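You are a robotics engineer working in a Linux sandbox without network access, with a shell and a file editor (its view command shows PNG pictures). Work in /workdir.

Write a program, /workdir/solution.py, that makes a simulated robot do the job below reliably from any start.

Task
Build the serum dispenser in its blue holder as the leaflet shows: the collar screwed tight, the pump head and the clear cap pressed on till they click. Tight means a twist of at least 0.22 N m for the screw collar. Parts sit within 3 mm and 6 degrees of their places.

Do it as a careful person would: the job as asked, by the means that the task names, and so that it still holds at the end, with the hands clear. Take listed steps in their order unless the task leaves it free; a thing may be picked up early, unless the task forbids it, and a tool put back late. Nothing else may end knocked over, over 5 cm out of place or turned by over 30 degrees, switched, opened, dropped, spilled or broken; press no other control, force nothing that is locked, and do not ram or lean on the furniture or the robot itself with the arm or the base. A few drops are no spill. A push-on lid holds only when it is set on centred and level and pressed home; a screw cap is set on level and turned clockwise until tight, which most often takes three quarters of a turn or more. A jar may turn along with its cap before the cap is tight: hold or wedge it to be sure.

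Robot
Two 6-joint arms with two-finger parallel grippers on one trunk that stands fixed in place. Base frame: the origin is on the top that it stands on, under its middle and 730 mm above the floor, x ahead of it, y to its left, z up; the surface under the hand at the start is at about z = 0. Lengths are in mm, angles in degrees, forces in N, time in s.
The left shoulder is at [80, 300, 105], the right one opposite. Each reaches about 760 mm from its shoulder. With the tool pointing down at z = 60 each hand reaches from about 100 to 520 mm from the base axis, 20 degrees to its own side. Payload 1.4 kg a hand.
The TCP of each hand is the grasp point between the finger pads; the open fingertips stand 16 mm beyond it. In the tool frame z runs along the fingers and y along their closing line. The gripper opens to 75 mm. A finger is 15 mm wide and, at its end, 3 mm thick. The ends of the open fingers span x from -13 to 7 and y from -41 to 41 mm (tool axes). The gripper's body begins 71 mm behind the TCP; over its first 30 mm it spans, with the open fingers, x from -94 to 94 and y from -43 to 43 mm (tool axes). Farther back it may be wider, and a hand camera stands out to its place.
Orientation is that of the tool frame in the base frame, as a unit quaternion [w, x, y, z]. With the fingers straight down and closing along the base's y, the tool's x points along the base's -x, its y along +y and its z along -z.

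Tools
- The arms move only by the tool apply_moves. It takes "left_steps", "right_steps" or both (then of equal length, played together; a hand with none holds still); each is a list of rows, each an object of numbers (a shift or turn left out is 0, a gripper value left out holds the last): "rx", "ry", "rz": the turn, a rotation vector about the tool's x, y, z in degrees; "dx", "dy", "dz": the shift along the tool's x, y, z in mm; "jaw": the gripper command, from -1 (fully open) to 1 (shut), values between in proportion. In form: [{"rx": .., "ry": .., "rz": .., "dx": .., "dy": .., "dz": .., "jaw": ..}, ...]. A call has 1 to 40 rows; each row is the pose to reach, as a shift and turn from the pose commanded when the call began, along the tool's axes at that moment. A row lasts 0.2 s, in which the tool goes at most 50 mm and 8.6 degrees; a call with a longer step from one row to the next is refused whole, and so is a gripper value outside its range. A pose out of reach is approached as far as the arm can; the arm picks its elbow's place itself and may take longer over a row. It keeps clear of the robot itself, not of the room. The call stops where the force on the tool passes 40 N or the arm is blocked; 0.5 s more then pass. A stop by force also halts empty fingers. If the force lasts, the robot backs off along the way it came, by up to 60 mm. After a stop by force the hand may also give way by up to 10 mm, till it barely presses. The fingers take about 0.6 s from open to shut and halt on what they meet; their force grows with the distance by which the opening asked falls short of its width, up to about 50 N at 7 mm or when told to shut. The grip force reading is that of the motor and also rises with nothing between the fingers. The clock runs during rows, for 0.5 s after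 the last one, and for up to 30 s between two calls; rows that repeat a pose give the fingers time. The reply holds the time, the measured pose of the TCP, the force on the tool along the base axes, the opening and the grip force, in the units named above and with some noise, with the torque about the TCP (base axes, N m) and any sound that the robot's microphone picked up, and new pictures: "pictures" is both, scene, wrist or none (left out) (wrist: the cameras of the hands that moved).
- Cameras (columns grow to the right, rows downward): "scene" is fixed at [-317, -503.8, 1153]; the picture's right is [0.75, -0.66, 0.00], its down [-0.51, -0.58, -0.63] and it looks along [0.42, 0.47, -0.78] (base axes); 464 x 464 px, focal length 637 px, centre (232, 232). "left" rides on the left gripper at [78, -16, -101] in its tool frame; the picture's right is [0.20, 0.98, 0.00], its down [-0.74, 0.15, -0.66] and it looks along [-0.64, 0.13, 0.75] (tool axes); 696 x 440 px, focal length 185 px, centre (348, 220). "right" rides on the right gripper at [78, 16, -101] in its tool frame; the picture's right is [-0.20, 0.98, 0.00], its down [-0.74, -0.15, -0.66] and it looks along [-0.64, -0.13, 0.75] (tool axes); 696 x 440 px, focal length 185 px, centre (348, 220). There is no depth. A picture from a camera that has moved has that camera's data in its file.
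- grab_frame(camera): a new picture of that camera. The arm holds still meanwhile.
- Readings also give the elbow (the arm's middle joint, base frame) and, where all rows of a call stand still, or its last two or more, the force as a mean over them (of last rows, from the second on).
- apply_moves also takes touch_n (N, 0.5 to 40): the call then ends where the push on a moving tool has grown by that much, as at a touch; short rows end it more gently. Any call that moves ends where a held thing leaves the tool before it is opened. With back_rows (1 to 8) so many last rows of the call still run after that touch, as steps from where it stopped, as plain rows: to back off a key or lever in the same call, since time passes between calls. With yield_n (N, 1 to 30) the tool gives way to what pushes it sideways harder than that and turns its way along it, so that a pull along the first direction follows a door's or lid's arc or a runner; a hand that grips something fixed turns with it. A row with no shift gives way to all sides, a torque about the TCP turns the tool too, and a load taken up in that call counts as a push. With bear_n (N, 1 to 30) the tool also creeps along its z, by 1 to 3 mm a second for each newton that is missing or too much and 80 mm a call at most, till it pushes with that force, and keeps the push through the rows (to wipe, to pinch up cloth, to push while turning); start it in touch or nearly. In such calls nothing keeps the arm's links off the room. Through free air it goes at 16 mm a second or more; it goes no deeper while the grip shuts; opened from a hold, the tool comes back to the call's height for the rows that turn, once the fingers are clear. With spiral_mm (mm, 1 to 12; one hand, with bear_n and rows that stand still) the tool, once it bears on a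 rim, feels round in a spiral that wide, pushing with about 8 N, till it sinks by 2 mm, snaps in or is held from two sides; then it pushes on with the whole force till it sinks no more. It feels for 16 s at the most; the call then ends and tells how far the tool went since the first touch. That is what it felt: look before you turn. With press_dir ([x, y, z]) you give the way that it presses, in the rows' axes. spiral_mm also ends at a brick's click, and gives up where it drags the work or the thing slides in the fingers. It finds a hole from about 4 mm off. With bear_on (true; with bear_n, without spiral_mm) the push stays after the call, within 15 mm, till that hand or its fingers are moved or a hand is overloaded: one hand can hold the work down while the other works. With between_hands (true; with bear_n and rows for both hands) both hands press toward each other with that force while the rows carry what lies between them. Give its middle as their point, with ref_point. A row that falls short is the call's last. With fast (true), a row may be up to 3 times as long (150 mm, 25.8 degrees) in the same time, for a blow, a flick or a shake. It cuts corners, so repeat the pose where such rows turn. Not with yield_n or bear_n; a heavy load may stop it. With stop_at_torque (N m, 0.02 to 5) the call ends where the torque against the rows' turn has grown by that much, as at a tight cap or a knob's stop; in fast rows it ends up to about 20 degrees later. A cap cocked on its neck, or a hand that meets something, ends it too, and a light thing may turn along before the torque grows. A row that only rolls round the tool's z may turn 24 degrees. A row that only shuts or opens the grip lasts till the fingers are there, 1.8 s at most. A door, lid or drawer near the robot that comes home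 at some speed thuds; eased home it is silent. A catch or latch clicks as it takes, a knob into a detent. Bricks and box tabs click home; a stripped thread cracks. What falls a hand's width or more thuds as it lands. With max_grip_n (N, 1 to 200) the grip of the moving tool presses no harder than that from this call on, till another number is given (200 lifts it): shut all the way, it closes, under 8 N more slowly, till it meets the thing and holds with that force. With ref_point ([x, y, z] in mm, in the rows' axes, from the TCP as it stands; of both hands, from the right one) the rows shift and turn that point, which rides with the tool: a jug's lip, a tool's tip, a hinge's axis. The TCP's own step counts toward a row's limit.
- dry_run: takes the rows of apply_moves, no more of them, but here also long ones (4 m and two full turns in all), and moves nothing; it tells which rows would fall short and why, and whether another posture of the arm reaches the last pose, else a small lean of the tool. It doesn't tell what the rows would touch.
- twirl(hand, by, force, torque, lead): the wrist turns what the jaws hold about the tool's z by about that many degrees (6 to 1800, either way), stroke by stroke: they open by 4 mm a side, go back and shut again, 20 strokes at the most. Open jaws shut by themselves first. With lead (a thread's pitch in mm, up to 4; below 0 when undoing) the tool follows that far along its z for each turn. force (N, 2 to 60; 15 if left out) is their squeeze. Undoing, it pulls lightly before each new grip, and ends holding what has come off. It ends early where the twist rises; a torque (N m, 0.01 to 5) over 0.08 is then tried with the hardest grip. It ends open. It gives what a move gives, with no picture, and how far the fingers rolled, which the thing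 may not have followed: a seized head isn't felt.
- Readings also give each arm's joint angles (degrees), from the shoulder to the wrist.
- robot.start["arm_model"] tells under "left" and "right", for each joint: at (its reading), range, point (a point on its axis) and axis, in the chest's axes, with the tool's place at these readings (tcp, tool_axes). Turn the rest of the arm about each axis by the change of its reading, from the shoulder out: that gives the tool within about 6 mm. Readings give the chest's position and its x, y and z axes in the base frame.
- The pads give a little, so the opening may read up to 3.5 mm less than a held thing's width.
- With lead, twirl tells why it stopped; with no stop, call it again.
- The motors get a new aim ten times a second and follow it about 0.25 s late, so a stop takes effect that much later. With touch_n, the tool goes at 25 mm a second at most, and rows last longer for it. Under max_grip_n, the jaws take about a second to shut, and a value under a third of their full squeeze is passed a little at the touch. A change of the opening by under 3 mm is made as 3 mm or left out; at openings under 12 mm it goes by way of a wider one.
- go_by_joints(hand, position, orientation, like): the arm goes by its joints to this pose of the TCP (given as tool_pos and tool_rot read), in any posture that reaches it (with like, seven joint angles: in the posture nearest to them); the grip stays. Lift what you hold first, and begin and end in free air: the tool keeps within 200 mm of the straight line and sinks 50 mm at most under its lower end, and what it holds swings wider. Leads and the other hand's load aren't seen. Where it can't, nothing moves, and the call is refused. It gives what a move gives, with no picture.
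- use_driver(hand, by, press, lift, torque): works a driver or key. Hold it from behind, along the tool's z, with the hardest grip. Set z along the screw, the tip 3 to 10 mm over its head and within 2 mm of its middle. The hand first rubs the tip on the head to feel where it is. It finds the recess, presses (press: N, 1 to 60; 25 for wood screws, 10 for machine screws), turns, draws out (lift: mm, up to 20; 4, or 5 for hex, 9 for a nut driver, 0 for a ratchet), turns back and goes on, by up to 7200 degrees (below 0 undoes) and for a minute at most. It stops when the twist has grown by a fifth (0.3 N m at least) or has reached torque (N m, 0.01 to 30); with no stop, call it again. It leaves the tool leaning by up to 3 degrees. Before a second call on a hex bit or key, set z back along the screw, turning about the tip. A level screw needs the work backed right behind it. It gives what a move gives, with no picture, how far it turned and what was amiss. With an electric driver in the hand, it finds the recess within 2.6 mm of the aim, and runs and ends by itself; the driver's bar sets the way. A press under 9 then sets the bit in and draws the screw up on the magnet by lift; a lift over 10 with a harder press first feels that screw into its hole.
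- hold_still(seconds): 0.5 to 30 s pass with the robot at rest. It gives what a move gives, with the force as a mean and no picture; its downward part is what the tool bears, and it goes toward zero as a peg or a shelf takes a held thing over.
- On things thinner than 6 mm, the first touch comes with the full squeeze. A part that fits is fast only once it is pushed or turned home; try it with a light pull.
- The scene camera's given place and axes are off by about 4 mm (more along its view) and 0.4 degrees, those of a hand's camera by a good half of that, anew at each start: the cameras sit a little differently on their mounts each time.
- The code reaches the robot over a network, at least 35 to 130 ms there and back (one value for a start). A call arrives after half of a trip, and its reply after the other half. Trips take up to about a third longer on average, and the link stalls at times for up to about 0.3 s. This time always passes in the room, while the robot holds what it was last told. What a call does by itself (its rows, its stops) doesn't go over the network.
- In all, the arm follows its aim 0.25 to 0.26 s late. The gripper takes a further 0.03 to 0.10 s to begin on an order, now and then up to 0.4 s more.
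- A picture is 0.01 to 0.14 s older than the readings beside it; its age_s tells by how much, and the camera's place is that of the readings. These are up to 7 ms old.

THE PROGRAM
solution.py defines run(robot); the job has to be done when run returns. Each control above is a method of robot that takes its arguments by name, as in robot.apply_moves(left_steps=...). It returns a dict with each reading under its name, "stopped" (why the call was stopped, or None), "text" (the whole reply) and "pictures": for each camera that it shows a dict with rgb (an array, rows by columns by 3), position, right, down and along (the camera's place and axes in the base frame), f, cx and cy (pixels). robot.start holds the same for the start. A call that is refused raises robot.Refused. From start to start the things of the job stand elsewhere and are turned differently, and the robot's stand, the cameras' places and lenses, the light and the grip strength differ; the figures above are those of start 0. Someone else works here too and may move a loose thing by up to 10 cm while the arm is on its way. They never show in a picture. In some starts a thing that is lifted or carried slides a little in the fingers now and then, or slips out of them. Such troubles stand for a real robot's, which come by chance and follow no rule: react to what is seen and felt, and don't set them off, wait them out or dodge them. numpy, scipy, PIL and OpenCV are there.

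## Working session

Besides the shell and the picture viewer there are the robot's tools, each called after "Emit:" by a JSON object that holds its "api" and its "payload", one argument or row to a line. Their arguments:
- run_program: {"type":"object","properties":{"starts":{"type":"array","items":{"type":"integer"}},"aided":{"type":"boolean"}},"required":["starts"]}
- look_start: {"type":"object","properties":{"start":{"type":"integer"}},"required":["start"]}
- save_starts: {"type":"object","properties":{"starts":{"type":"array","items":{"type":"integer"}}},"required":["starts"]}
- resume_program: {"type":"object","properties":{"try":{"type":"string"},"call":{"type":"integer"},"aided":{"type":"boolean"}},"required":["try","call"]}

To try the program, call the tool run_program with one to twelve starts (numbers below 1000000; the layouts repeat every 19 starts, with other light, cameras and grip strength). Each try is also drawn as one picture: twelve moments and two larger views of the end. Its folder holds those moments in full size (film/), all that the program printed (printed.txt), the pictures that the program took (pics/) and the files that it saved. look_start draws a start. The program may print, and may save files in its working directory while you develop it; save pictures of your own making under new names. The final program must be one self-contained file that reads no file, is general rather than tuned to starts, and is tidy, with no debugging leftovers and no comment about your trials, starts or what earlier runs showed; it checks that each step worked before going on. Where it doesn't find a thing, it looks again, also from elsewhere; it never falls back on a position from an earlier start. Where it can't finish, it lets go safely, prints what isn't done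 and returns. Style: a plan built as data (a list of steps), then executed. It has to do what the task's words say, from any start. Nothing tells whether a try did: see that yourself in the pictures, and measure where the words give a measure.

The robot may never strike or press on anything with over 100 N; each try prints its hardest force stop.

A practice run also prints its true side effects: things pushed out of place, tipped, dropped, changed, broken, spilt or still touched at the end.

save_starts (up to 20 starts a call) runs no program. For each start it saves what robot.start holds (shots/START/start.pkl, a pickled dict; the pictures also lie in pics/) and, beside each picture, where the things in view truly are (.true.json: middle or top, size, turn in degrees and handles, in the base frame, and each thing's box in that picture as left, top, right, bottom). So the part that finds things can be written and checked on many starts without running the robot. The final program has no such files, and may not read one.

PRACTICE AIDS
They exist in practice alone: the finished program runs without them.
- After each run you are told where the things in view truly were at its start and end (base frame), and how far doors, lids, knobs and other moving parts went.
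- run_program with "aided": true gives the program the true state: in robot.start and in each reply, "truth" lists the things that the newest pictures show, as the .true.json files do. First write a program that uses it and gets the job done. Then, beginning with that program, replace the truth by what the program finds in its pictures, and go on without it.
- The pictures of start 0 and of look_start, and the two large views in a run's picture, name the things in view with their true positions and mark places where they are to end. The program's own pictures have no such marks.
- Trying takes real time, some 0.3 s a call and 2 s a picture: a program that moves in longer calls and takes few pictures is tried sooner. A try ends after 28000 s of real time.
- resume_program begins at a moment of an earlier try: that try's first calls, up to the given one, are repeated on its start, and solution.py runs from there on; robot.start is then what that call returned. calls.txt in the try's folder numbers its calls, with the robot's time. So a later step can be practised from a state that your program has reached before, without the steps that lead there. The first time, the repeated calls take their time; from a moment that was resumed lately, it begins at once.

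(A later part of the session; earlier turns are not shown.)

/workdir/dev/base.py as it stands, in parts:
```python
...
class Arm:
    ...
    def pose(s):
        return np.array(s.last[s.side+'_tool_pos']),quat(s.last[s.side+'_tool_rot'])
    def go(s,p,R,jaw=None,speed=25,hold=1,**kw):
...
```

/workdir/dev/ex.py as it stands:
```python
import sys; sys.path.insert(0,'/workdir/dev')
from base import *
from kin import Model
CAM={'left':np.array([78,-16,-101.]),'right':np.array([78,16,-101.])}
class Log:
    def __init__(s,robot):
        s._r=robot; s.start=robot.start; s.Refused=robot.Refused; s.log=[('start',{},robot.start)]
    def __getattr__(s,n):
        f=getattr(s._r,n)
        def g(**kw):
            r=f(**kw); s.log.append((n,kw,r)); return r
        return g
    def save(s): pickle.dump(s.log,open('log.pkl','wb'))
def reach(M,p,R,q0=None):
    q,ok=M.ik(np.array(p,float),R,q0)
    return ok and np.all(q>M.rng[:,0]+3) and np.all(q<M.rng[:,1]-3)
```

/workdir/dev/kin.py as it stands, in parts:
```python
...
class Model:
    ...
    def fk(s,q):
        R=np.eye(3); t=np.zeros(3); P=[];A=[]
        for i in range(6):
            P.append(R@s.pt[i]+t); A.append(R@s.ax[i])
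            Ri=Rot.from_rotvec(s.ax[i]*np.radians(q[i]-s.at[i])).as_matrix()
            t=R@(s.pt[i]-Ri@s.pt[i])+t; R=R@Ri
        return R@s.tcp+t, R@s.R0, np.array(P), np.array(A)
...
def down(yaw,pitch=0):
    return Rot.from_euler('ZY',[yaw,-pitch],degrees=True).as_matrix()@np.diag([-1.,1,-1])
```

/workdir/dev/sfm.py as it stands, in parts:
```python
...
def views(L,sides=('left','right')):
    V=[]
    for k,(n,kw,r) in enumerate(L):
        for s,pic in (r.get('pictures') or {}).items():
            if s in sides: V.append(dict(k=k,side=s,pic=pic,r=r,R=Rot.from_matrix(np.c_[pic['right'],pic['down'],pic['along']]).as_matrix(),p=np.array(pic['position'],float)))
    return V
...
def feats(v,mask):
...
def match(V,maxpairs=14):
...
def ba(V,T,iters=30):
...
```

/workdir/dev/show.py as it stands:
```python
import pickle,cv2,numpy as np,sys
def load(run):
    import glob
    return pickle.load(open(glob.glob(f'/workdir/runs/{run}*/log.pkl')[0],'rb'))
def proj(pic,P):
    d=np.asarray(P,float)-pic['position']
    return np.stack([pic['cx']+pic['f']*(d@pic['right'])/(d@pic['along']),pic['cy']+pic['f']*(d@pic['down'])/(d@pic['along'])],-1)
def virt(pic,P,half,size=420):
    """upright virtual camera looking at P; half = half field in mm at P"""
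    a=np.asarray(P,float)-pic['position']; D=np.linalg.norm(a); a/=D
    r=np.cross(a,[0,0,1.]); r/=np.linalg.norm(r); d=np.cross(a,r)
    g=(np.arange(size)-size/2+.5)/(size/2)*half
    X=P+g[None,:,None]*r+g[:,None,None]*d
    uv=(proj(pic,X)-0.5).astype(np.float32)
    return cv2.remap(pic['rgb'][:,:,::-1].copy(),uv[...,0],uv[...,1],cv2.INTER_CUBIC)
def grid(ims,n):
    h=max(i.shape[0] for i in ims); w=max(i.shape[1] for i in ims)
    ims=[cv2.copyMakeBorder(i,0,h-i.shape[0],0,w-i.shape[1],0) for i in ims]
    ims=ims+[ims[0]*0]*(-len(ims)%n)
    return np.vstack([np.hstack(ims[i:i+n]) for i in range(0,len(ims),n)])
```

Emit:
{"api": "run_program", "payload": {
  "starts": [0,1]
}}

```text
start 0: the program ran to its end; ended at 197 s after 242 calls; force stops 0; side effects: none; picture: runs/006_start0/film.png
truly, at the start (base frame, mm): square outer case middle [242.0, 213.0, 41.0], turned -89.0 degrees; serum cartridge middle [118.0, 113.0, 44.0], turned 7.0 degrees; pump insert middle [361.0, 222.0, 23.0], turned 62.0 degrees; return spring middle [393.0, 171.0, 6.0], turned -150.0 degrees; screw collar middle [144.0, -23.0, 15.0], turned -16.0 degrees; pump head middle [175.0, 184.0, 13.0], turned 78.0 degrees; clear cap middle [277.0, -43.0, 21.0], turned 34.0 degrees; yellow hose plug middle [289.0, -185.0, 7.0], turned 180.0 degrees; black hose plug middle [243.0, -185.0, 7.0], turned 180.0 degrees; white hose plug middle [197.0, -185.0, 7.0], turned 180.0 degrees; pump stand middle [230.0, 290.0, 7.0], turned -90.0 degrees; red hose plug middle [151.0, -185.0, 7.0], turned 180.0 degrees; serum dispenser leaflet middle [523.0, 107.0, 133.0], turned -89.0 degrees; hose chart middle [547.0, -550.0, 114.0], turned -90.0 degrees
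truly, at the end (base frame, mm): square outer case middle [242.0, 213.0, 41.0], turned -89.0 degrees; serum cartridge middle [118.0, 113.0, 44.0], turned 7.0 degrees; pump insert middle [361.0, 222.0, 23.0], turned 62.0 degrees; return spring middle [393.0, 171.0, 6.0], turned -150.0 degrees; screw collar middle [144.0, -23.0, 15.0], turned -16.0 degrees; pump head middle [175.0, 184.0, 13.0], turned 78.0 degrees; clear cap middle [277.0, -43.0, 21.0], turned 34.0 degrees; yellow hose plug middle [289.0, -185.0, 7.0], turned 180.0 degrees; black hose plug middle [243.0, -185.0, 7.0], turned 180.0 degrees; white hose plug middle [197.0, -185.0, 7.0], turned 180.0 degrees; red hose plug middle [151.0, -185.0, 7.0], turned 180.0 degrees; pump stand middle [230.0, 290.0, 7.0], turned -90.0 degrees; serum dispenser leaflet middle [523.0, 107.0, 133.0], turned -89.0 degrees; hose chart middle [547.0, -550.0, 114.0], turned -90.0 degrees
left go [330 280 160] -> [330.1 280.8 159.7] [ 0.36 -0.48 -0.2 ] None [1.4, 0.6, 1.2] [3.7, 1.0, 0.0, 94.7, 74.8, 90.4, 3.9]
left go [250  90 160] -> [247.   91.1 156.7] [-0.52 -0.07 -0.23] None [-0.3, 0.9, -0.4] [48.4, -1.7, 0.0, 98.4, 68.7, 90.4, 0.4]

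start 1: the program ran to its end; ended at 197 s after 242 calls; force stops 0; side effects: none; picture: runs/006_start1/film.png
truly, at the start (base frame, mm): square outer case middle [388.0, 78.0, 41.0], turned 54.0 degrees; serum cartridge middle [410.0, -61.0, 44.0], turned 174.0 degrees; pump insert middle [114.0, 127.0, 23.0], turned -38.0 degrees; return spring middle [430.0, 8.0, 6.0], turned -123.0 degrees; screw collar middle [138.0, 22.0, 15.0], turned 52.0 degrees; pump head middle [206.0, 18.0, 13.0], turned 125.0 degrees; clear cap middle [156.0, -62.0, 21.0], turned -29.0 degrees; yellow hose plug middle [339.0, -285.0, 7.0], turned 180.0 degrees; black hose plug middle [293.0, -285.0, 7.0], turned 180.0 degrees; pump stand middle [280.0, 190.0, 7.0], turned -90.0 degrees; white hose plug middle [247.0, -285.0, 7.0], turned 180.0 degrees; red hose plug middle [201.0, -285.0, 7.0], turned 180.0 degrees; serum dispenser leaflet middle [572.0, -19.0, 133.0], turned -92.0 degrees
truly, at the end (base frame, mm): square outer case middle [388.0, 78.0, 41.0], turned 54.0 degrees; serum cartridge middle [410.0, -61.0, 44.0], turned 174.0 degrees; pump insert middle [114.0, 127.0, 23.0], turned -38.0 degrees; return spring middle [430.0, 8.0, 6.0], turned -123.0 degrees; screw collar middle [138.0, 22.0, 15.0], turned 52.0 degrees; pump head middle [206.0, 18.0, 13.0], turned 125.0 degrees; clear cap middle [156.0, -62.0, 21.0], turned -29.0 degrees; yellow hose plug middle [339.0, -285.0, 7.0], turned 180.0 degrees; black hose plug middle [293.0, -285.0, 7.0], turned 180.0 degrees; pump stand middle [280.0, 190.0, 7.0], turned -90.0 degrees; white hose plug middle [247.0, -285.0, 7.0], turned 180.0 degrees; red hose plug middle [201.0, -285.0,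 7.0], turned 180.0 degrees; serum dispenser leaflet middle [572.0, -19.0, 133.0], turned -92.0 degrees
left go [330 280 160] -> [329.5 279.5 158.4] [ 0.   -0.24  0.  ] None [1.5, 0.0, 0.5] [4.2, 0.7, 0.0, 95.4, 74.2, 90.7, 4.2]
left go [250  90 160] -> [250.7  92.7 160.7] [ 0.08  0.04 -0.51] None [-1.1, 0.9, -0.9] [47.4, -1.8, 0.0, 97.6, 69.1, 89.9, -0.2]
```

```bash
cd /workdir; python3 -c "import matplotlib; print(matplotlib.__version__)"; which gcc g++ cc; python3 -c "
import pickle,numpy as np
np.set_printoptions(precision=2,suppress=True,linewidth=250)
for s in (0,1):
    o=pickle.load(open(f'runs/006_start{s}/out.pkl','rb'))
    for j in range(6):
        a=[x for x in o if x[0]==j]
        c=np.array([x[1][j] for x in a]); q=np.array([x[2][j] for x in a])
        print(j,'cmd',' '.join('%3d'%round(10*v) for v in c-c[0])); print('  q  ',' '.join('%3d'%round(10*v) for v in q-c[0]))
    if s==0:
        print(np.array([x[2] for x in o[:12]]))
"
```

```text
0 cmd   0   1   2   4   5   6   7   8  10  11  10   8   7   6   5   4   2   1   0  -1  -2  -4  -5  -6  -7  -8 -10 -11 -10  -8  -7  -6  -5  -4  -2  -1   0   1   0  -1
  q     1   1  -1   0   4   4   6   6   8  11  10  10   8   7   7   7   4   4   3   0   0   0  -3  -3  -6  -6  -6  -6  -8  -8  -6  -7  -6  -5  -5  -3  -2   0  -1   0
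1 cmd   0   1   2   4   5   6   7   8  10  11  10   8   7   6   5   4   2   1   0  -1  -2  -4  -5  -6  -7  -8 -10 -11 -10  -8  -7  -6  -5  -4  -2  -1   0   1   0  -1
  q     1   3   3   4   5  11  11  12  11  14  14  12  12  12  12   8   8   5   5   5   4   4   4   4  -3  -3  -3  -7  -7  -7  -7  -7  -5  -4  -4   1   1   1   1   1
2 cmd   0   1   2   4   5   6   7   8  10  11  10   8   7   6   5   4   2   1   0  -1  -2  -4  -5  -6  -7  -8 -10 -11 -10  -8  -7  -6  -5  -4  -2  -1   0   1   0  -1
  q    -7  -6  -6  -6  -6  -4  -4  -2   2   4   4   3   0   0  -1  -1  -3  -7 -11  -9 -10 -10 -11 -12 -12 -13 -16 -16 -16 -16 -16 -16 -13 -10 -10  -9  -9  -9 -10  -9
3 cmd   0   2   5   8  10  12  15  18  20  22  20  18  15  12  10   8   5   2   0  -2  -5  -8 -10 -12 -15 -18 -20 -22 -20 -18 -15 -12 -10  -8  -5  -2   0   2   0  -2
  q     0   3   2  10   8  13  15  18  18  20  20  20  18  15  11  11  11   5   5   2   1  -8  -8 -10 -10 -15 -17 -19 -19 -18 -18 -14 -14 -10  -5  -5  -2   0   0  -2
4 cmd   0   2   5   8  10  12  15  18  20  22  20  18  15  12  10   8   5   2   0  -2  -5  -8 -10 -12 -15 -18 -20 -22 -20 -18 -15 -12 -10  -8  -5  -2   0   2   0  -2
  q    -1   4   3   8  11  10  14  16  20  20  23  18  18  14  15  11   8   9   3   1   0  -2  -6 -10  -9 -12 -15 -18 -18 -18 -12 -12  -9 -10  -6  -2   0  -1   0  -1
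5 cmd   0   2   5   7  10  12  15  18  20  22  20  18  15  12  10   7   5   2   0  -3  -5  -8 -10 -12 -15 -18 -20 -22 -20 -18 -15 -12 -10  -8  -5  -3   0   2   0  -3
  q    -4  -4   0   4   6   6   8  12  15  18  18  12  12  10  10   5   2   2  -1  -2  -6  -8 -12 -16 -16 -18 -20 -24 -24 -24 -20 -20 -16 -14 -10  -8  -8  -4  -4  -4
[[48.6 -1.6 98.1 68.7 90.5  0.4]
 [48.6 -1.6 98.1 68.7 90.5  0.4]
 [48.4 -1.6 97.9 68.8 90.4  0.2]
 [48.5 -1.6 97.9 68.8 90.4  0.2]
 [48.9 -1.6 97.9 68.8 90.7  0.2]
 [48.9 -1.6 97.8 68.8 90.6  0.1]
 [49.1 -1.6 97.8 68.8 90.6  0.1]
 [49.1 -1.6 97.8 68.8 90.6  0.1]
 [49.3 -1.5 97.8 68.8 90.6  0.1]
 [49.6 -1.5 97.8 68.8 90.6  0.2]
 [49.5 -1.5 97.8 68.8 90.6  0.1]
 [49.5 -1.5 97.8 68.8 90.6  0.1]]
0 cmd   0   1   2   4   5   6   7   8  10  11  10   8   7   6   5   4   2   1   0  -1  -2  -4  -5  -6  -7  -8 -10 -11 -10  -8  -7  -6  -5  -4  -2  -1   0   1   0  -1
  q     1   3   4   6   7   9  10  10  13  13  14  13  10  11  10   9   9   8   6   6   3   2   1  -1  -2  -2  -5  -7  -6  -4  -4  -4  -3  -1  -1   1   4   5   5   3
1 cmd   0   1   2   4   5   6   7   8  10  11  10   8   7   6   5   4   2   1   0  -1  -2  -4  -5  -6  -7  -8 -10 -11 -10  -8  -7  -6  -5  -4  -2  -1   0   1   0  -1
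  q     2   2   4   4   5   6   8  12  12  12  14  14  14  14  12  11  11  11   7   7   7   4   4   1   1  -2  -2  -2  -3  -3  -3  -2  -3  -3   0   1   1   1   1   1
2 cmd   0   1   2   4   5   6   7   8  10  11  10   8   7   6   5   4   2   1   0  -1  -2  -4  -5  -6  -7  -8 -10 -11 -10  -8  -7  -6  -5  -4  -2  -1   0   1   0  -1
  q    -4  -4  -4  -4  -3  -3   2   5   7   9   9   5   3   3  -1  -1  -2  -2  -2  -5  -6  -6  -8 -10 -13 -16 -16 -16 -16 -15 -15 -13  -9  -8  -7  -5  -4  -3  -4  -5
3 cmd   0   2   5   8  10  12  15  18  20  22  20  18  15  12  10   8   5   2   0  -2  -5  -8 -10 -12 -15 -18 -20 -22 -20 -18 -15 -12 -10  -8  -5  -2   0   2   0  -2
  q    -2   4   4   9   9  12  12  16  19  22  22  21  18  15  15  15  11   9   4   2  -1  -4  -8  -9  -9  -9 -15 -18 -18 -18 -15 -15 -11  -8  -8  -5  -2   1   1   1
4 cmd   0   2   5   8  10  12  15  18  20  22  20  18  15  12  10   8   5   2   0  -2  -5  -8 -10 -12 -15 -18 -20 -22 -20 -18 -15 -12 -10  -8  -5  -2   0   2   0  -2
  q    -1   4   3   8  11  10  14  16  19  19  21  20  18  18  14  11  11   9   6   3   0  -2  -6  -8 -10 -12 -16 -19 -19 -18 -15 -12 -12  -9  -6  -2   0   3   1   2
5 cmd   0   2   5   8  10  12  15  18  20  22  20  17  15  12  10   7   5   2   0  -3  -5  -8 -10 -13 -15 -18 -20 -22 -20 -18 -15 -13 -10  -8  -5  -3   0   2   0  -3
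  q    -4   1   1   4   6  10  13  16  18  18  18  16  18  12  12   8   6   6   4  -2  -4  -4  -8 -10 -12 -16 -18 -22 -20 -18 -18 -14 -10 -10  -6  -4  -4   2   1   0Traceback (most recent call last):
  File "<string>", line 1, in <module>
    import matplotlib; print(matplotlib.__version__)
    ^^^^^^^^^^^^^^^^^
ModuleNotFoundError: No module named 'matplotlib'
which: no gcc in (/usr/local/sbin:/usr/local/bin:/usr/sbin:/usr/bin:/sbin:/bin)
which: no g++ in (/usr/local/sbin:/usr/local/bin:/usr/sbin:/usr/bin:/sbin:/bin)
which: no cc in (/usr/local/sbin:/usr/local/bin:/usr/sbin:/usr/bin:/sbin:/bin)
```

```bash
cd /workdir; python3 -c "
import sys; sys.path.insert(0,'dev')
from kin import *
import pickle,numpy as np
np.set_printoptions(precision=2,suppress=True,linewidth=250)
for s in (0,1):
    o=pickle.load(open(f'runs/006_start{s}/out.pkl','rb')); st=pickle.load(open(f'runs/006_start{s}/log.pkl','rb'))[0][2]
    M=Model(st['arm_model']['left'],np.array(st['chest position']))
    E=np.array([np.array(x[3])-M.fk(x[1])[0] for x in o]); Q=np.array([x[2]-x[1] for x in o])
    print('std',E.std(0),Q.std(0))
    for j in range(6):
        print(' while moving',j,'step std',np.diff(E[40*j:40*j+40],axis=0).std(0),np.diff(Q[40*j:40*j+40],axis=0).std(0))
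    if s==0:
        for k in range(3): print(' '.join('%3d'%round(10*v) for v in E[120:180,k]))
        for k in range(6): print(' '.join('%3d'%round(10*v) for v in Q[120:180,k]))
"
```

```text
std [0.63 0.56 0.7 ] [0.11 0.15 0.13 0.13 0.12 0.12]
 while moving 0 step std [0.49 0.43 0.21] [0.14 0.02 0.05 0.03 0.07 0.12]
 while moving 1 step std [0.3  0.34 0.71] [0.08 0.18 0.06 0.09 0.02 0.02]
 while moving 2 step std [0.41 0.49 0.53] [0.1  0.06 0.14 0.12 0.04 0.04]
 while moving 3 step std [0.68 0.74 0.19] [0.1  0.06 0.06 0.23 0.05 0.06]
 while moving 4 step std [0.52 0.44 0.15] [0.13 0.05 0.03 0.05 0.24 0.07]
 while moving 5 step std [0.3  0.27 0.14] [0.08 0.02 0.03 0.02 0.04 0.17]
 33  36  30  25  34  29  38  33  40  40  32  33  27  20  22  19   7  23  23  20  13  31  21  24  18  22  20  17  23  30  33  29  36  31  26  34  34  30  22  21  15  29  22  21  18  24  18  21  14   9  18  23  24  30  30  29  20  33  32  37
-22 -16 -32 -18 -25 -19 -25 -22 -30 -25 -20  -7 -12 -18 -14  -4  -1 -11  -1  -6  -6 -22 -17 -18 -10 -12 -14  -7 -14 -21 -24 -18 -25 -17 -12 -20 -16 -16 -11  -6 -11 -14 -19 -20 -21 -19 -20 -16 -19 -23 -12  -7  -7  -8  -6  -4 -14  -3  -8  -4
 24  22  24  20  20  23  23  21  21  21  19  22  20  18  16  17  16  21  21  20  21  21  22  22  20  20  16  17  20  22  19  17  18  18  18  20  17  17  15  16  15  18  17  17  16  15  15  18  19  18  16  16  16  17  19  17  16  17  20  21
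  0  -2   1   0   0   0  -1  -1  -1  -1  -1  -2  -1   1   0  -1   1   0  -2  -1   0   0   1   0   0   0   1   0   0   0   0   0   0  -1  -1  -1  -1  -1   0   0   0  -1  -1   0   1  -2   0  -1   1   1   1  -1   0  -1   0  -1   1   0  -1  -2
  4   4   3   4   4   4   4   4   4   4   5   4   4   4   4   4   4   4   3   4   5   4   4   4   5   4   5   5   4   4   3   3   3   2   2   2   2   2   2   2   2   2   2   2   2   2   2   2   3   2   2   2   2   3   2   2   3   3   3   2
 -8  -8  -8  -9  -8  -9  -9  -9  -9  -9  -9  -9  -9  -8  -7  -8  -8  -8  -8  -9 -10  -9  -9  -9  -9  -9  -8  -8  -8  -8  -6  -6  -6  -6  -6  -5  -5  -5  -6  -6  -6  -6  -5  -6  -6  -6  -6  -6  -6  -6  -6  -6  -6  -6  -6  -6  -6  -6  -7  -7
  0   1  -2   2  -2   1   0   0  -2  -2   0   3   2   2   1   4   6   3   5   5   6   0   2   2   5   3   3   4   1   0  -2  -1  -4  -2   0  -3  -2  -2   0   1   1  -1  -1  -1  -1  -1   0   0   1   1   1   1   1   1   1   1   1   1   1   1
  2   2   3   2   2   2   2   2   2   2   2   3   2   2   2   2   2   2   2   2   2   3   3   2   3   2   3   3   3   3   3   2   2   2   2   2   2   2   2   2  -1   2  -2   0   1  -2  -1  -1   0  -2   3   1   3   2   5   4   3   7   3   4
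 -3  -3  -2  -2  -3  -3  -3  -3  -3  -3  -3  -3  -3  -3  -3  -3  -2  -2  -2  -2  -2  -2  -1  -2  -2  -4  -3  -3  -3  -3  -3  -3  -3  -4  -3  -4  -4  -4  -3  -4  -4  -4  -4  -4  -3  -4  -4  -4  -4  -4  -3  -3  -3  -3  -3  -3  -2  -2  -5  -5
std [0.62 0.59 0.59] [0.1  0.18 0.14 0.16 0.12 0.12]
 while moving 0 step std [0.43 0.38 0.18] [0.11 0.04 0.05 0.04 0.03 0.15]
 while moving 1 step std [0.29 0.31 0.63] [0.09 0.15 0.07 0.08 0.05 0.06]
 while moving 2 step std [0.4 0.5 0.5] [0.1  0.08 0.14 0.09 0.05 0.05]
 while moving 3 step std [0.59 0.56 0.21] [0.1  0.04 0.05 0.19 0.05 0.05]
 while moving 4 step std [0.5  0.42 0.23] [0.11 0.06 0.11 0.07 0.17 0.08]
 while moving 5 step std [0.19 0.18 0.09] [0.07 0.04 0.03 0.02 0.07 0.17]
```

```bash
cd /workdir; cat > solution.py <<'E'
import sys; sys.path.insert(0,'/workdir/dev')
from ex import *
def run(robot):
    robot=Log(robot)
    T={t['name']:np.array(t['centre']) for t in robot.start['truth']}
    T['holder']=np.array([230,90,15.])
    A={s:Arm(robot,s) for s in ('left','right')}
    M={s:Model(robot.start['arm_model'][s],np.array(robot.start['chest position'])) for s in A}
    def safe(a):
        p,R=a.pose()
        a.go([p[0],p[1],max(p[2],140)],R)
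    def view(side,name,yaw,pitch,back,z):
        a=A[side]; R=down(yaw,pitch); c=T[name].copy()
        u=np.array([np.cos(np.radians(yaw)),np.sin(np.radians(yaw)),0])
        cam=c-back*u; cam[2]=z
        p=cam-R@CAM[side]
        if not reach(M[side],p,R) or p[0]>400: print('skip',name,yaw,pitch,p); return
        a.go([p[0],p[1],max(140,p[2])],R)
        print('VIEW',name,len(robot.log))
        a.go(p,R,pictures='wrist',hold=2)
        safe(a)
    try:
        safe(A['left'])
        view('left','pump insert',-10,40,95,50)
        view('left','pump insert',-10,20,72,90)
        view('left','return spring',-35,22,100,80)
        view('left','square outer case',0,35,75,130)
        view('left','square outer case',-20,10,45,165)
        view('left','square outer case',-45,45,85,110)
        view('left','holder',-45,25,85,120)
        view('left','holder',-30,5,60,160)
        view('left','holder',-70,10,70,150)
        view('left','serum cartridge',-70,30,60,140)
        view('left','serum cartridge',-70,40,80,110)
        view('left','pump head',-70,30,55,75)
        A['left'].go([250,150,190],down(-40,20))
        A['right'].go([260,-60,170],down(60,45),pictures='wrist')
        A['left'].go([250,150,190],down(0,0+20),pictures='wrist')
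        A['right'].go([260,-30,190],down(80,50),pictures='wrist',jaw=1,hold=5)
        A['right'].go([260,-60,170],down(60,45),jaw=-1)
        A['left'].go([300,330,180],down(0,20))
        view('right','screw collar',65,25,55,85)
        view('right','screw collar',65,45,75,50)
        view('right','screw collar',60,5,40,125)
        view('right','clear cap',50,30,65,90)
        view('right','clear cap',50,50,75,50)
        view('right','holder',50,35,100,90)
        view('right','holder',70,15,70,140)
    finally:
        robot.save()
E
```

```text
(no output)
```

Emit:
{"api": "run_program", "payload": {
  "starts": [0],
  "aided": true
}}

```text
start 0: the program ran to its end; ended at 110 s after 61 calls; force stops 0; side effects: none; picture: runs/007_start0/film.png
truly, at the start (base frame, mm): square outer case middle [242.0, 213.0, 41.0], turned -89.0 degrees; serum cartridge middle [118.0, 113.0, 44.0], turned 7.0 degrees; pump insert middle [361.0, 222.0, 23.0], turned 62.0 degrees; return spring middle [393.0, 171.0, 6.0], turned -150.0 degrees; screw collar middle [144.0, -23.0, 15.0], turned -16.0 degrees; pump head middle [175.0, 184.0, 13.0], turned 78.0 degrees; clear cap middle [277.0, -43.0, 21.0], turned 34.0 degrees; yellow hose plug middle [289.0, -185.0, 7.0], turned 180.0 degrees; black hose plug middle [243.0, -185.0, 7.0], turned 180.0 degrees; white hose plug middle [197.0, -185.0, 7.0], turned 180.0 degrees; pump stand middle [230.0, 290.0, 7.0], turned -90.0 degrees; red hose plug middle [151.0, -185.0, 7.0], turned 180.0 degrees; serum dispenser leaflet middle [523.0, 107.0, 133.0], turned -89.0 degrees; hose chart middle [547.0, -550.0, 114.0], turned -90.0 degrees
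truly, at the end (base frame, mm): square outer case middle [241.0, 212.0, 41.0], turned -89.0 degrees; serum cartridge middle [118.0, 113.0, 44.0], turned 7.0 degrees; pump insert middle [361.0, 222.0, 23.0], turned 62.0 degrees; return spring middle [393.0, 171.0, 6.0], turned -150.0 degrees; screw collar middle [144.0, -23.0, 15.0], turned -16.0 degrees; pump head middle [175.0, 184.0, 13.0], turned 78.0 degrees; clear cap middle [277.0, -43.0, 21.0], turned 34.0 degrees; pump stand middle [230.0, 290.0, 7.0], turned -90.0 degrees; serum dispenser leaflet middle [524.0, 107.0, 133.0], turned -89.0 degrees; black hose plug middle [243.0, -185.0, 7.0], turned 180.0 degrees; yellow hose plug middle [289.0, -185.0, 7.0], turned 180.0 degrees; white hose plug middle [197.0, -185.0, 7.0], turned 180.0 degrees
15.4, 0.0, 122.6, 27.6, 93.9, 4.5]
VIEW screw collar 45
right go [180.3   16.98  33.74] -> [180.5  15.3  36. ] [-0.03  0.5  -0.13] None [-0.4, 0.0, 0.7] [70.7, -8.3, 0.0, 143.1, 0.0, 94.2, 3.6]
right go [180.5  15.3 140. ] -> [180.8  14.5 133.2] [ 0.3  -0.11 -0.13] None [0.2, -0.1, 0.0] [70.5, -15.9, 0.0, 125.2, 25.9, 94.1, 3.4]
right go [181.11   9.28 140.  ] -> [181.2   8.8 143.9] [ 0.04  0.59 -0.19] None [-1.2, -1.0, -1.0] [68.1, 18.4, 0.0, 78.1, 78.3, 91.2, 7.9]
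VIEW screw collar 48
right go [181.11   9.28  31.18] -> [180.8  11.5  32.3] [-0.23 -0.11  0.09] None [0.1, 0.6, 1.9] [68.0, 21.2, 0.0, 100.0, 53.7, 90.6, 8.1]
right go [180.8  11.5 140. ] -> [181.4  10.5 135.7] [ 0.47 -0.13  0.  ] None [-1.2, -2.6, -2.7] [67.8, 19.0, 0.0, 79.2, 77.1, 90.6, 7.9]
right go [323.36 -12.65 140.  ] -> [321.4 -12.  142. ] [-0.08 -0.4   0.22] None [2.1, 3.5, 2.3] [47.3, 7.7, 0.0, 94.7, 47.8, 88.5, -1.9]
VIEW clear cap 51
right go [323.36 -12.65  41.53] -> [325.1 -10.6  43.1] [-0.43  0.08  0.21] None [-0.5, 1.3, 0.9] [47.1, 11.7, 0.0, 113.1, 24.8, 88.5, -2.1]
right go [325.1 -10.6 140. ] -> [325.2 -12.1 135. ] [ 0.27 -0.24 -0.11] None [-0.4, 0.2, -1.0] [46.9, 8.1, 0.0, 95.9, 46.1, 88.3, -2.4]
right go [323.01 -13.06 140.  ] -> [323.  -12.5 143.2] [-0.11  0.25 -0.13] None [-1.0, -1.1, -0.7] [46.8, -7.9, 0.0, 119.8, 17.9, 87.6, -2.2]
VIEW clear cap 54
right go [323.01 -13.06  44.83] -> [322.3 -13.8  46.8] [-0.24  0.3   0.08] None [1.1, -0.8, 0.3] [46.7, -0.4, 0.0, 136.6, -6.5, 87.6, -2.1]
right go [322.3 -13.8 140. ] -> [322.  -15.4 134.8] [ 0.4  -0.26  0.02] None [-1.2, -1.4, -2.1] [46.5, -8.1, 0.0, 121.7, 16.5, 87.5, -2.3]
right go [256.29  96.43 140.  ] -> [254.6  96.3 143.6] [-0.45  0.02 -0.26] None [-1.1, -0.7, -0.7] [65.9, 15.0, 0.0, 87.4, 43.0, 98.7, 12.9]
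VIEW holder 57
right go [256.29  96.43  52.  ] -> [257.6  99.4  55. ] [-0.25  0.11 -0.19] None [-0.1, -0.5, 0.0] [65.8, 18.9, 0.0, 102.8, 24.0, 98.9, 12.9]
right go [257.6  99.4 140. ] -> [258.8  99.1 132.1] [ 0.79 -0.47  0.31] None [-0.3, 0.1, -0.8] [65.6, 17.0, 0.0, 87.2, 42.4, 98.8, 12.9]
right go [255.8  114.11 140.  ] -> [255.8 113.2 145.7] [-0.48  0.65  0.11] None [1.2, 3.7, 1.1] [64.8, 42.5, 0.0, 40.5, 81.3, 89.1, -5.0]
VIEW holder 60
right go [255.8  114.11  62.63] -> [254.9 116.1  63.4] [ 0.24  0.04 -0.03] None [0.4, 1.3, 0.6] [64.9, 39.6, 0.0, 64.5, 61.2, 88.8, -5.0]
right go [254.9 116.1 140. ] -> [255.  114.1 140.7] [-0.16  0.03 -0.  ] None [-1.0, -2.3, -1.4] [64.8, 43.6, 0.0, 39.8, 81.8, 88.7, -5.1]
```

```bash
cd /workdir; cat > dev/sfm2.py <<'E'
import sys; sys.path.insert(0,'/workdir/dev')
from sfm import *
V=[]
for run in ('005','007'):
    W=views(load(run))
    for v in W: v['run']=run
    V+=[v for v in W if not (run=='005' and 54<v['k']<78) and not (run=='007' and v['k']==0)]
for v in V: feats(v,cv2.imread(f"/workdir/dev/mask_{v['side']}.png",0)//255)
T=match(V,20); X=ba(V,T)
for v in V: v.pop('de')
pickle.dump((V,X,T),open('/workdir/dev/sfm_geo.pkl','wb'))
print([(v['k'],v['n']) for v in V if v['run']=='007'])
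E
python3 dev/sfm2.py; grep skip runs/007_start0/printed.txt;  python3 -c "
import sys; sys.path.insert(0,'dev')
from show import *
L=load('007')
T={t['name']:np.array(t['centre']) for t in L[0][2]['truth']}; T['holder']=np.array([230,90,15.])
ims=[]
for l in open('runs/007_start0/printed.txt'):
    if l.startswith('VIEW'):
        w=l.split(); n=' '.join(w[1:-1]); k=int(w[-1])
        pic=list(L[k][2]['pictures'].values())[0]
        h={'holder':65,'square outer case':60,'serum cartridge':60,'return spring':16,'pump head':26}.get(n,36)
        im=virt(pic,T[n],h,380); cv2.putText(im,str(k),(3,18),0,.6,(0,255,255),2); ims.append(im)
cv2.imwrite('dev/v.png',grid(ims,5))
ims=[r['pictures']['right']['rgb'][::-1,::-1,::-1] for n,kw,r in L[36:42] if 'right' in (r.get('pictures') or {})]
cv2.imwrite('dev/v2.png',grid(ims,2))
"
```

```text
median px 0.09789434107765545 inl 0.9384845870976529 22027
[(3, np.int64(115)), (6, np.int64(85)), (9, np.int64(162)), (12, np.int64(188)), (15, np.int64(102)), (18, np.int64(147)), (21, np.int64(119)), (24, np.int64(122)), (27, np.int64(214)), (30, np.int64(201)), (33, np.int64(69)), (36, np.int64(220)), (37, np.int64(157)), (38, np.int64(254)), (42, np.int64(135)), (45, np.int64(130)), (48, np.int64(117)), (51, np.int64(106)), (54, np.int64(73)), (57, np.int64(182)), (60, np.int64(109))]
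skip return spring -35 22 [410.5  178.28  15.57]
```

View /workdir/dev/v.png

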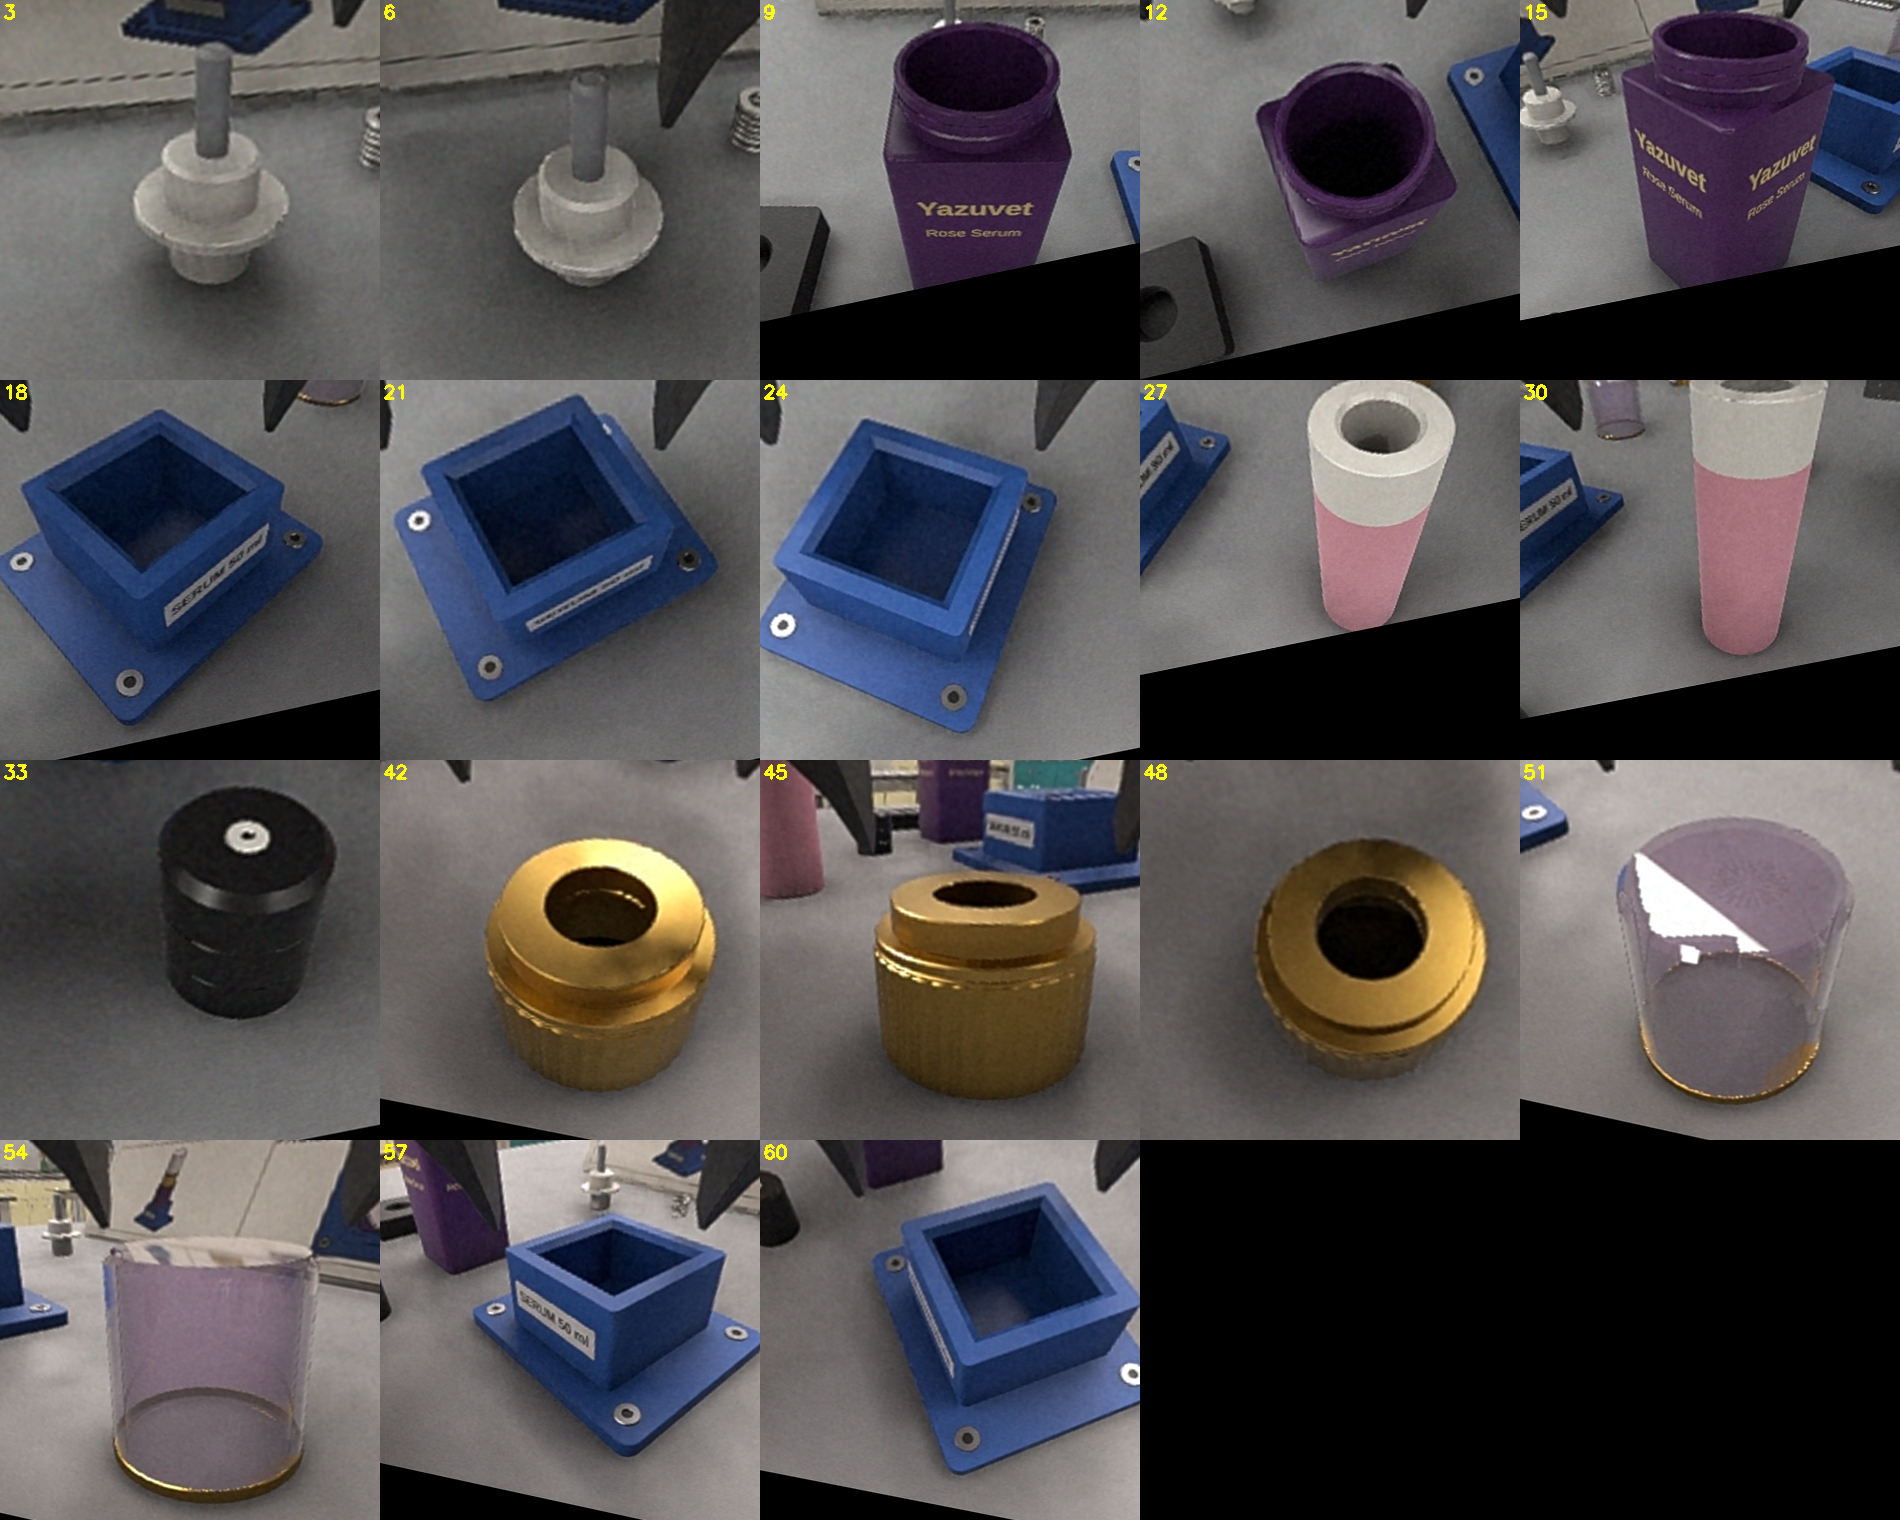

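View /workdir/dev/v2.png

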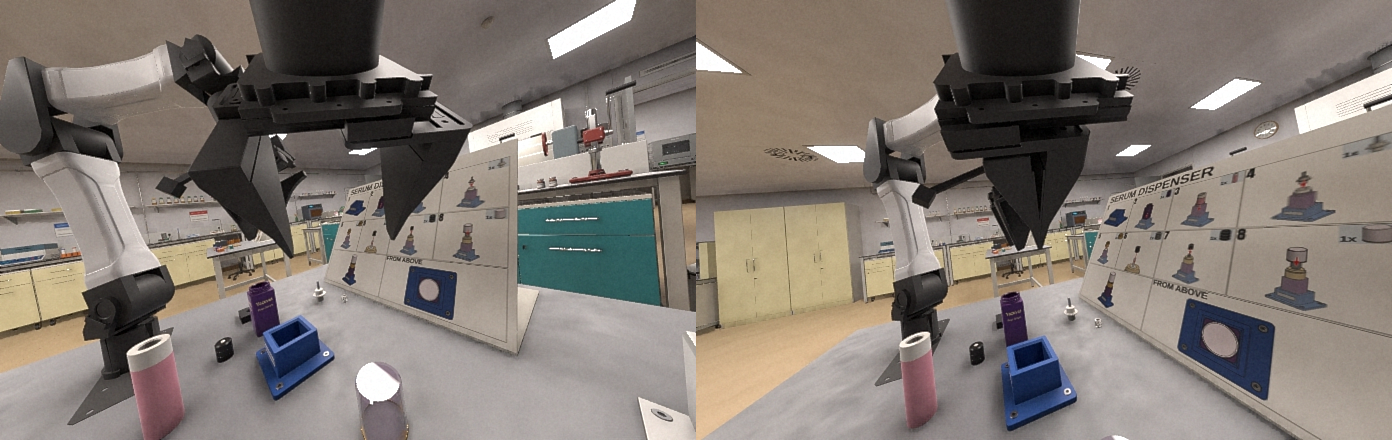

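```bash
cd /workdir; cat > dev/geo.py <<'E'
import sys; sys.path.insert(0,'/workdir/dev')
from sfm import *
from scipy.optimize import least_squares
def cam(v): 
    return dict(v['pic'],position=v['pt'],right=v['Rt'][:,0],down=v['Rt'][:,1],along=v['Rt'][:,2])
def circle(r,z,n=48):
    a=np.arange(n)*2*np.pi/n
    return np.c_[r*np.cos(a),r*np.sin(a),np.full(n,z)],np.c_[-np.sin(a),np.cos(a),0*a]
def line(a,b,n=10,m=0.12):
    a=np.array(a,float); b=np.array(b,float); t=np.linspace(m,1-m,n)[:,None]
    return a+t*(b-a),np.tile((b-a)/np.linalg.norm(b-a),(n,1))
def rect(hx,hy,z,n=10):
    c=[(hx,hy,z),(-hx,hy,z),(-hx,-hy,z),(hx,-hy,z)]
    L=[line(c[i],c[i-1],n) for i in range(4)]
    return np.vstack([l[0] for l in L]),np.vstack([l[1] for l in L])
def sides(r,z0,z1,eye,n=8):
    a=np.arctan2(eye[1],eye[0]); d=np.arccos(min(1,r/np.hypot(*eye[:2])))
    L=[line((r*np.cos(b),r*np.sin(b),z0),(r*np.cos(b),r*np.sin(b),z1),n) for b in (a-d,a+d)]
    return np.vstack([l[0] for l in L]),np.vstack([l[1] for l in L])
def visible(P,eye,inside):
    d=eye-P; d/=np.linalg.norm(d,axis=1)[:,None]
    return ~inside(P[:,None]+d[:,None]*np.arange(1,90,1.0)[:,None]).any(1)
def measure(pic,P,Tn,reach,mask=None):
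    u=proj(pic,P); t=proj(pic,P+0.3*Tn)-u; t/=np.linalg.norm(t,axis=1)[:,None]; n=np.c_[-t[:,1],t[:,0]]
    s=np.arange(-reach-1,reach+1.01,0.25)
    G=u[:,None,None]+s[None,:,None,None]*n[:,None,None]+np.array([-1,0,1.])[None,None,:,None]*t[:,None,None]-.5
    im=pic.setdefault('fl',pic['rgb'].astype(np.float32))
    A=cv2.remap(im,G[...,0].reshape(len(P),-1).astype(np.float32),G[...,1].reshape(len(P),-1).astype(np.float32),cv2.INTER_CUBIC,borderMode=cv2.BORDER_REPLICATE).reshape(len(P),len(s),3,3).mean(2)
    g=np.linalg.norm(A[:,6:]-A[:,:-6],axis=2); s=s[3:-3]
    pk=(g[:,1:-1]>=g[:,2:])&(g[:,1:-1]>g[:,:-2]); i=(g[:,1:-1]*pk*np.exp(-.5*(s[1:-1]/reach)**2)).argmax(1)+1; k=np.arange(len(P))
    a,b,c=g[k,i-1],g[k,i],g[k,i+1]; off=s[i]+0.25*0.5*(a-c)/np.minimum(a-2*b+c,-1e-6)
    ok=pk[k,i-1]&(b>8)&(u[:,0]>4)&(u[:,0]<692)&(u[:,1]>4)&(u[:,1]<436)&((P-pic['position'])@pic['along']>20)
    if mask is not None: ok&=mask[np.clip(u[:,1],0,439).astype(int),np.clip(u[:,0],0,695).astype(int)]==0
    return u+off[:,None]*n,n,ok,b
MASK={s:cv2.imread(f'/workdir/dev/mask_{s}.png',0) for s in ('left','right')}
def place(p):
    return Rot.from_euler('zxy',[p.get('yaw',0),p.get('tx',0),p.get('ty',0)],degrees=True).as_matrix(),np.array([p['x'],p['y'],p['z']])
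def fit(model,p,free,V,reaches=(4,3,2,1.5,1.2,1.2)):
    p=dict(p)
    def pts(p,pic):
        R,c=place(p); eye=R.T@(pic['position']-c); E,inside=model(p,eye)
        return np.vstack([e[0] for e in E]),np.vstack([e[1] for e in E]),R,c,eye,inside
    for reach in reaches:
        obs=[]
        for v in V:
            pic=v['cam']; P,Tn,R,c,eye,inside=pts(p,pic)
            q,n,ok,b=measure(pic,P@R.T+c,Tn@R.T,reach,MASK[v['side']]); ok&=visible(P,eye,inside)
            obs.append((q,n,ok,b))
        def res(x):
            pp=dict(p,**dict(zip(free,x))); out=[]
            for v,(q,n,ok,b) in zip(V,obs):
                P,Tn,R,c,_,_=pts(pp,v['cam']); out.append((((proj(v['cam'],P@R.T+c)-q)*n).sum(1)*np.minimum(1,b/30))[ok])
            return np.concatenate(out+[0.02*(x-x0)])
        x0=np.array([p[k] for k in free],float)
        r=least_squares(res,x0,loss='cauchy',f_scale=reach/4,max_nfev=6); p.update(zip(free,r.x))
    print({k:round(float(v),2) for k,v in p.items()},'med',np.median(np.abs(r.fun)).round(2),len(r.fun))
    return p
def overlay(model,p,v,zc,half,size=380):
    pic=v['cam']; R,c=place(p); eye=R.T@(pic['position']-c); E,inside=model(p,eye); P=np.vstack([e[0] for e in E]); P=P[visible(P,eye,inside)]@R.T+c
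    C=c+R[:,2]*zc; im=virt(pic,C,half,size)
    a=C-pic['position']; D=np.linalg.norm(a); a/=D; r=np.cross(a,[0,0,1.]); r/=np.linalg.norm(r); d=np.cross(a,r)
    Q=P-pic['position']; uv=np.c_[Q@r,Q@d]/(Q@a)[:,None]*D/half*size/2+size/2-.5
    for u in uv: cv2.circle(im,(int(u[0]*16),int(u[1]*16)),14,(0,255,0),-1,cv2.LINE_AA,4)
    return im
def holder(p,eye):
    E=[rect(p['px'],p['py'],0),rect(p['px'],p['py'],p['ph']),rect(p['b'],p['b'],p['bh']),rect(p['c'],p['c'],p['bh']),rect(p['i'],p['i'],p['ih'])]
    E+=[(circle(p['sr'],p['sh'],10)[0]+[a*p['sx'],b*p['sy'],0],circle(1,0,10)[1]) for a in (-1,1) for b in (-1,1)]
    def inside(X):
        x,y,z=np.abs(X[...,0]),np.abs(X[...,1]),X[...,2]; m=np.maximum(x,y)
        return (x<p['px']-.2)&(y<p['py']-.2)&(z<p['ph']-.2)|(m<p['b']-.2)&(z<p['bh']-.2)&(m>p['i']+.2+np.maximum(0,z-p['ih']))
    return E,inside
def lathe(circles,cyls,solid):
    def model(p,eye):
        g=lambda a:p[a] if isinstance(a,str) else a
        E=[circle(g(r),g(z)) for r,z in circles]+[sides(g(r),g(a),g(b),eye) for r,a,b in cyls]
        def inside(X):
            rr=np.hypot(X[...,0],X[...,1]); z=X[...,2]
            return np.any([(rr>g(r0)+.15)&(rr<g(r1)-.15)&(z>g(a)+.1)&(z<g(b)-.15) for r0,r1,a,b in solid],axis=0)
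        return E,inside
    return model
def near(V,c,D,n=14):
    W=[v for v in V if (c-v['pt'])@v['Rt'][:,2]>30 and 15<proj(v['cam'],c)[0]<680 and 15<proj(v['cam'],c)[1]<430 and MASK[v['side']][int(proj(v['cam'],c)[1]),int(proj(v['cam'],c)[0])]==0 and np.linalg.norm(c-v['pt'])<D]
    return sorted(W,key=lambda v:np.linalg.norm(c-v['pt']))[:n]
E
cat > dev/g1.py <<'E'
from geo import *
V,X,T=pickle.load(open('sfm_geo.pkl','rb'))
G=Rot.from_rotvec([1.08,1.79,1.86],degrees=True).as_matrix()*0+np.eye(3)
for v in V: v['cam']=cam(v)
p=dict(x=230,y=90,z=0,yaw=0,tx=0,ty=0,px=38,py=46,ph=5,b=28,bh=38,c=23.5,i=21,ih=35,sr=4,sh=5.5,sx=30,sy=38)
W=near(V,np.array([230,90,20.]),260)
cv2.imwrite('v.png',grid([overlay(holder,p,v,20,70) for v in W[:10]],5))
print([(v['pt']-v['p']).round(1) for v in W[:10]])
E
cd dev; python3 g1.py
```

```text
[array([-7.1, -2.9,  4. ]), array([ 5.5,  1.8, -2.6]), array([-4.6, -0.3,  2.7]), array([5.6, 1.9, 0.1]), array([ 5.2,  1.3, -1.2]), array([ 8.5,  3.7, -7. ]), array([ 7.6,  4. , -5.4]), array([-6.1, -3.3,  6.8]), array([-6. , -5.3,  7.9]), array([ 4.4, -1. , -1.2])]
```

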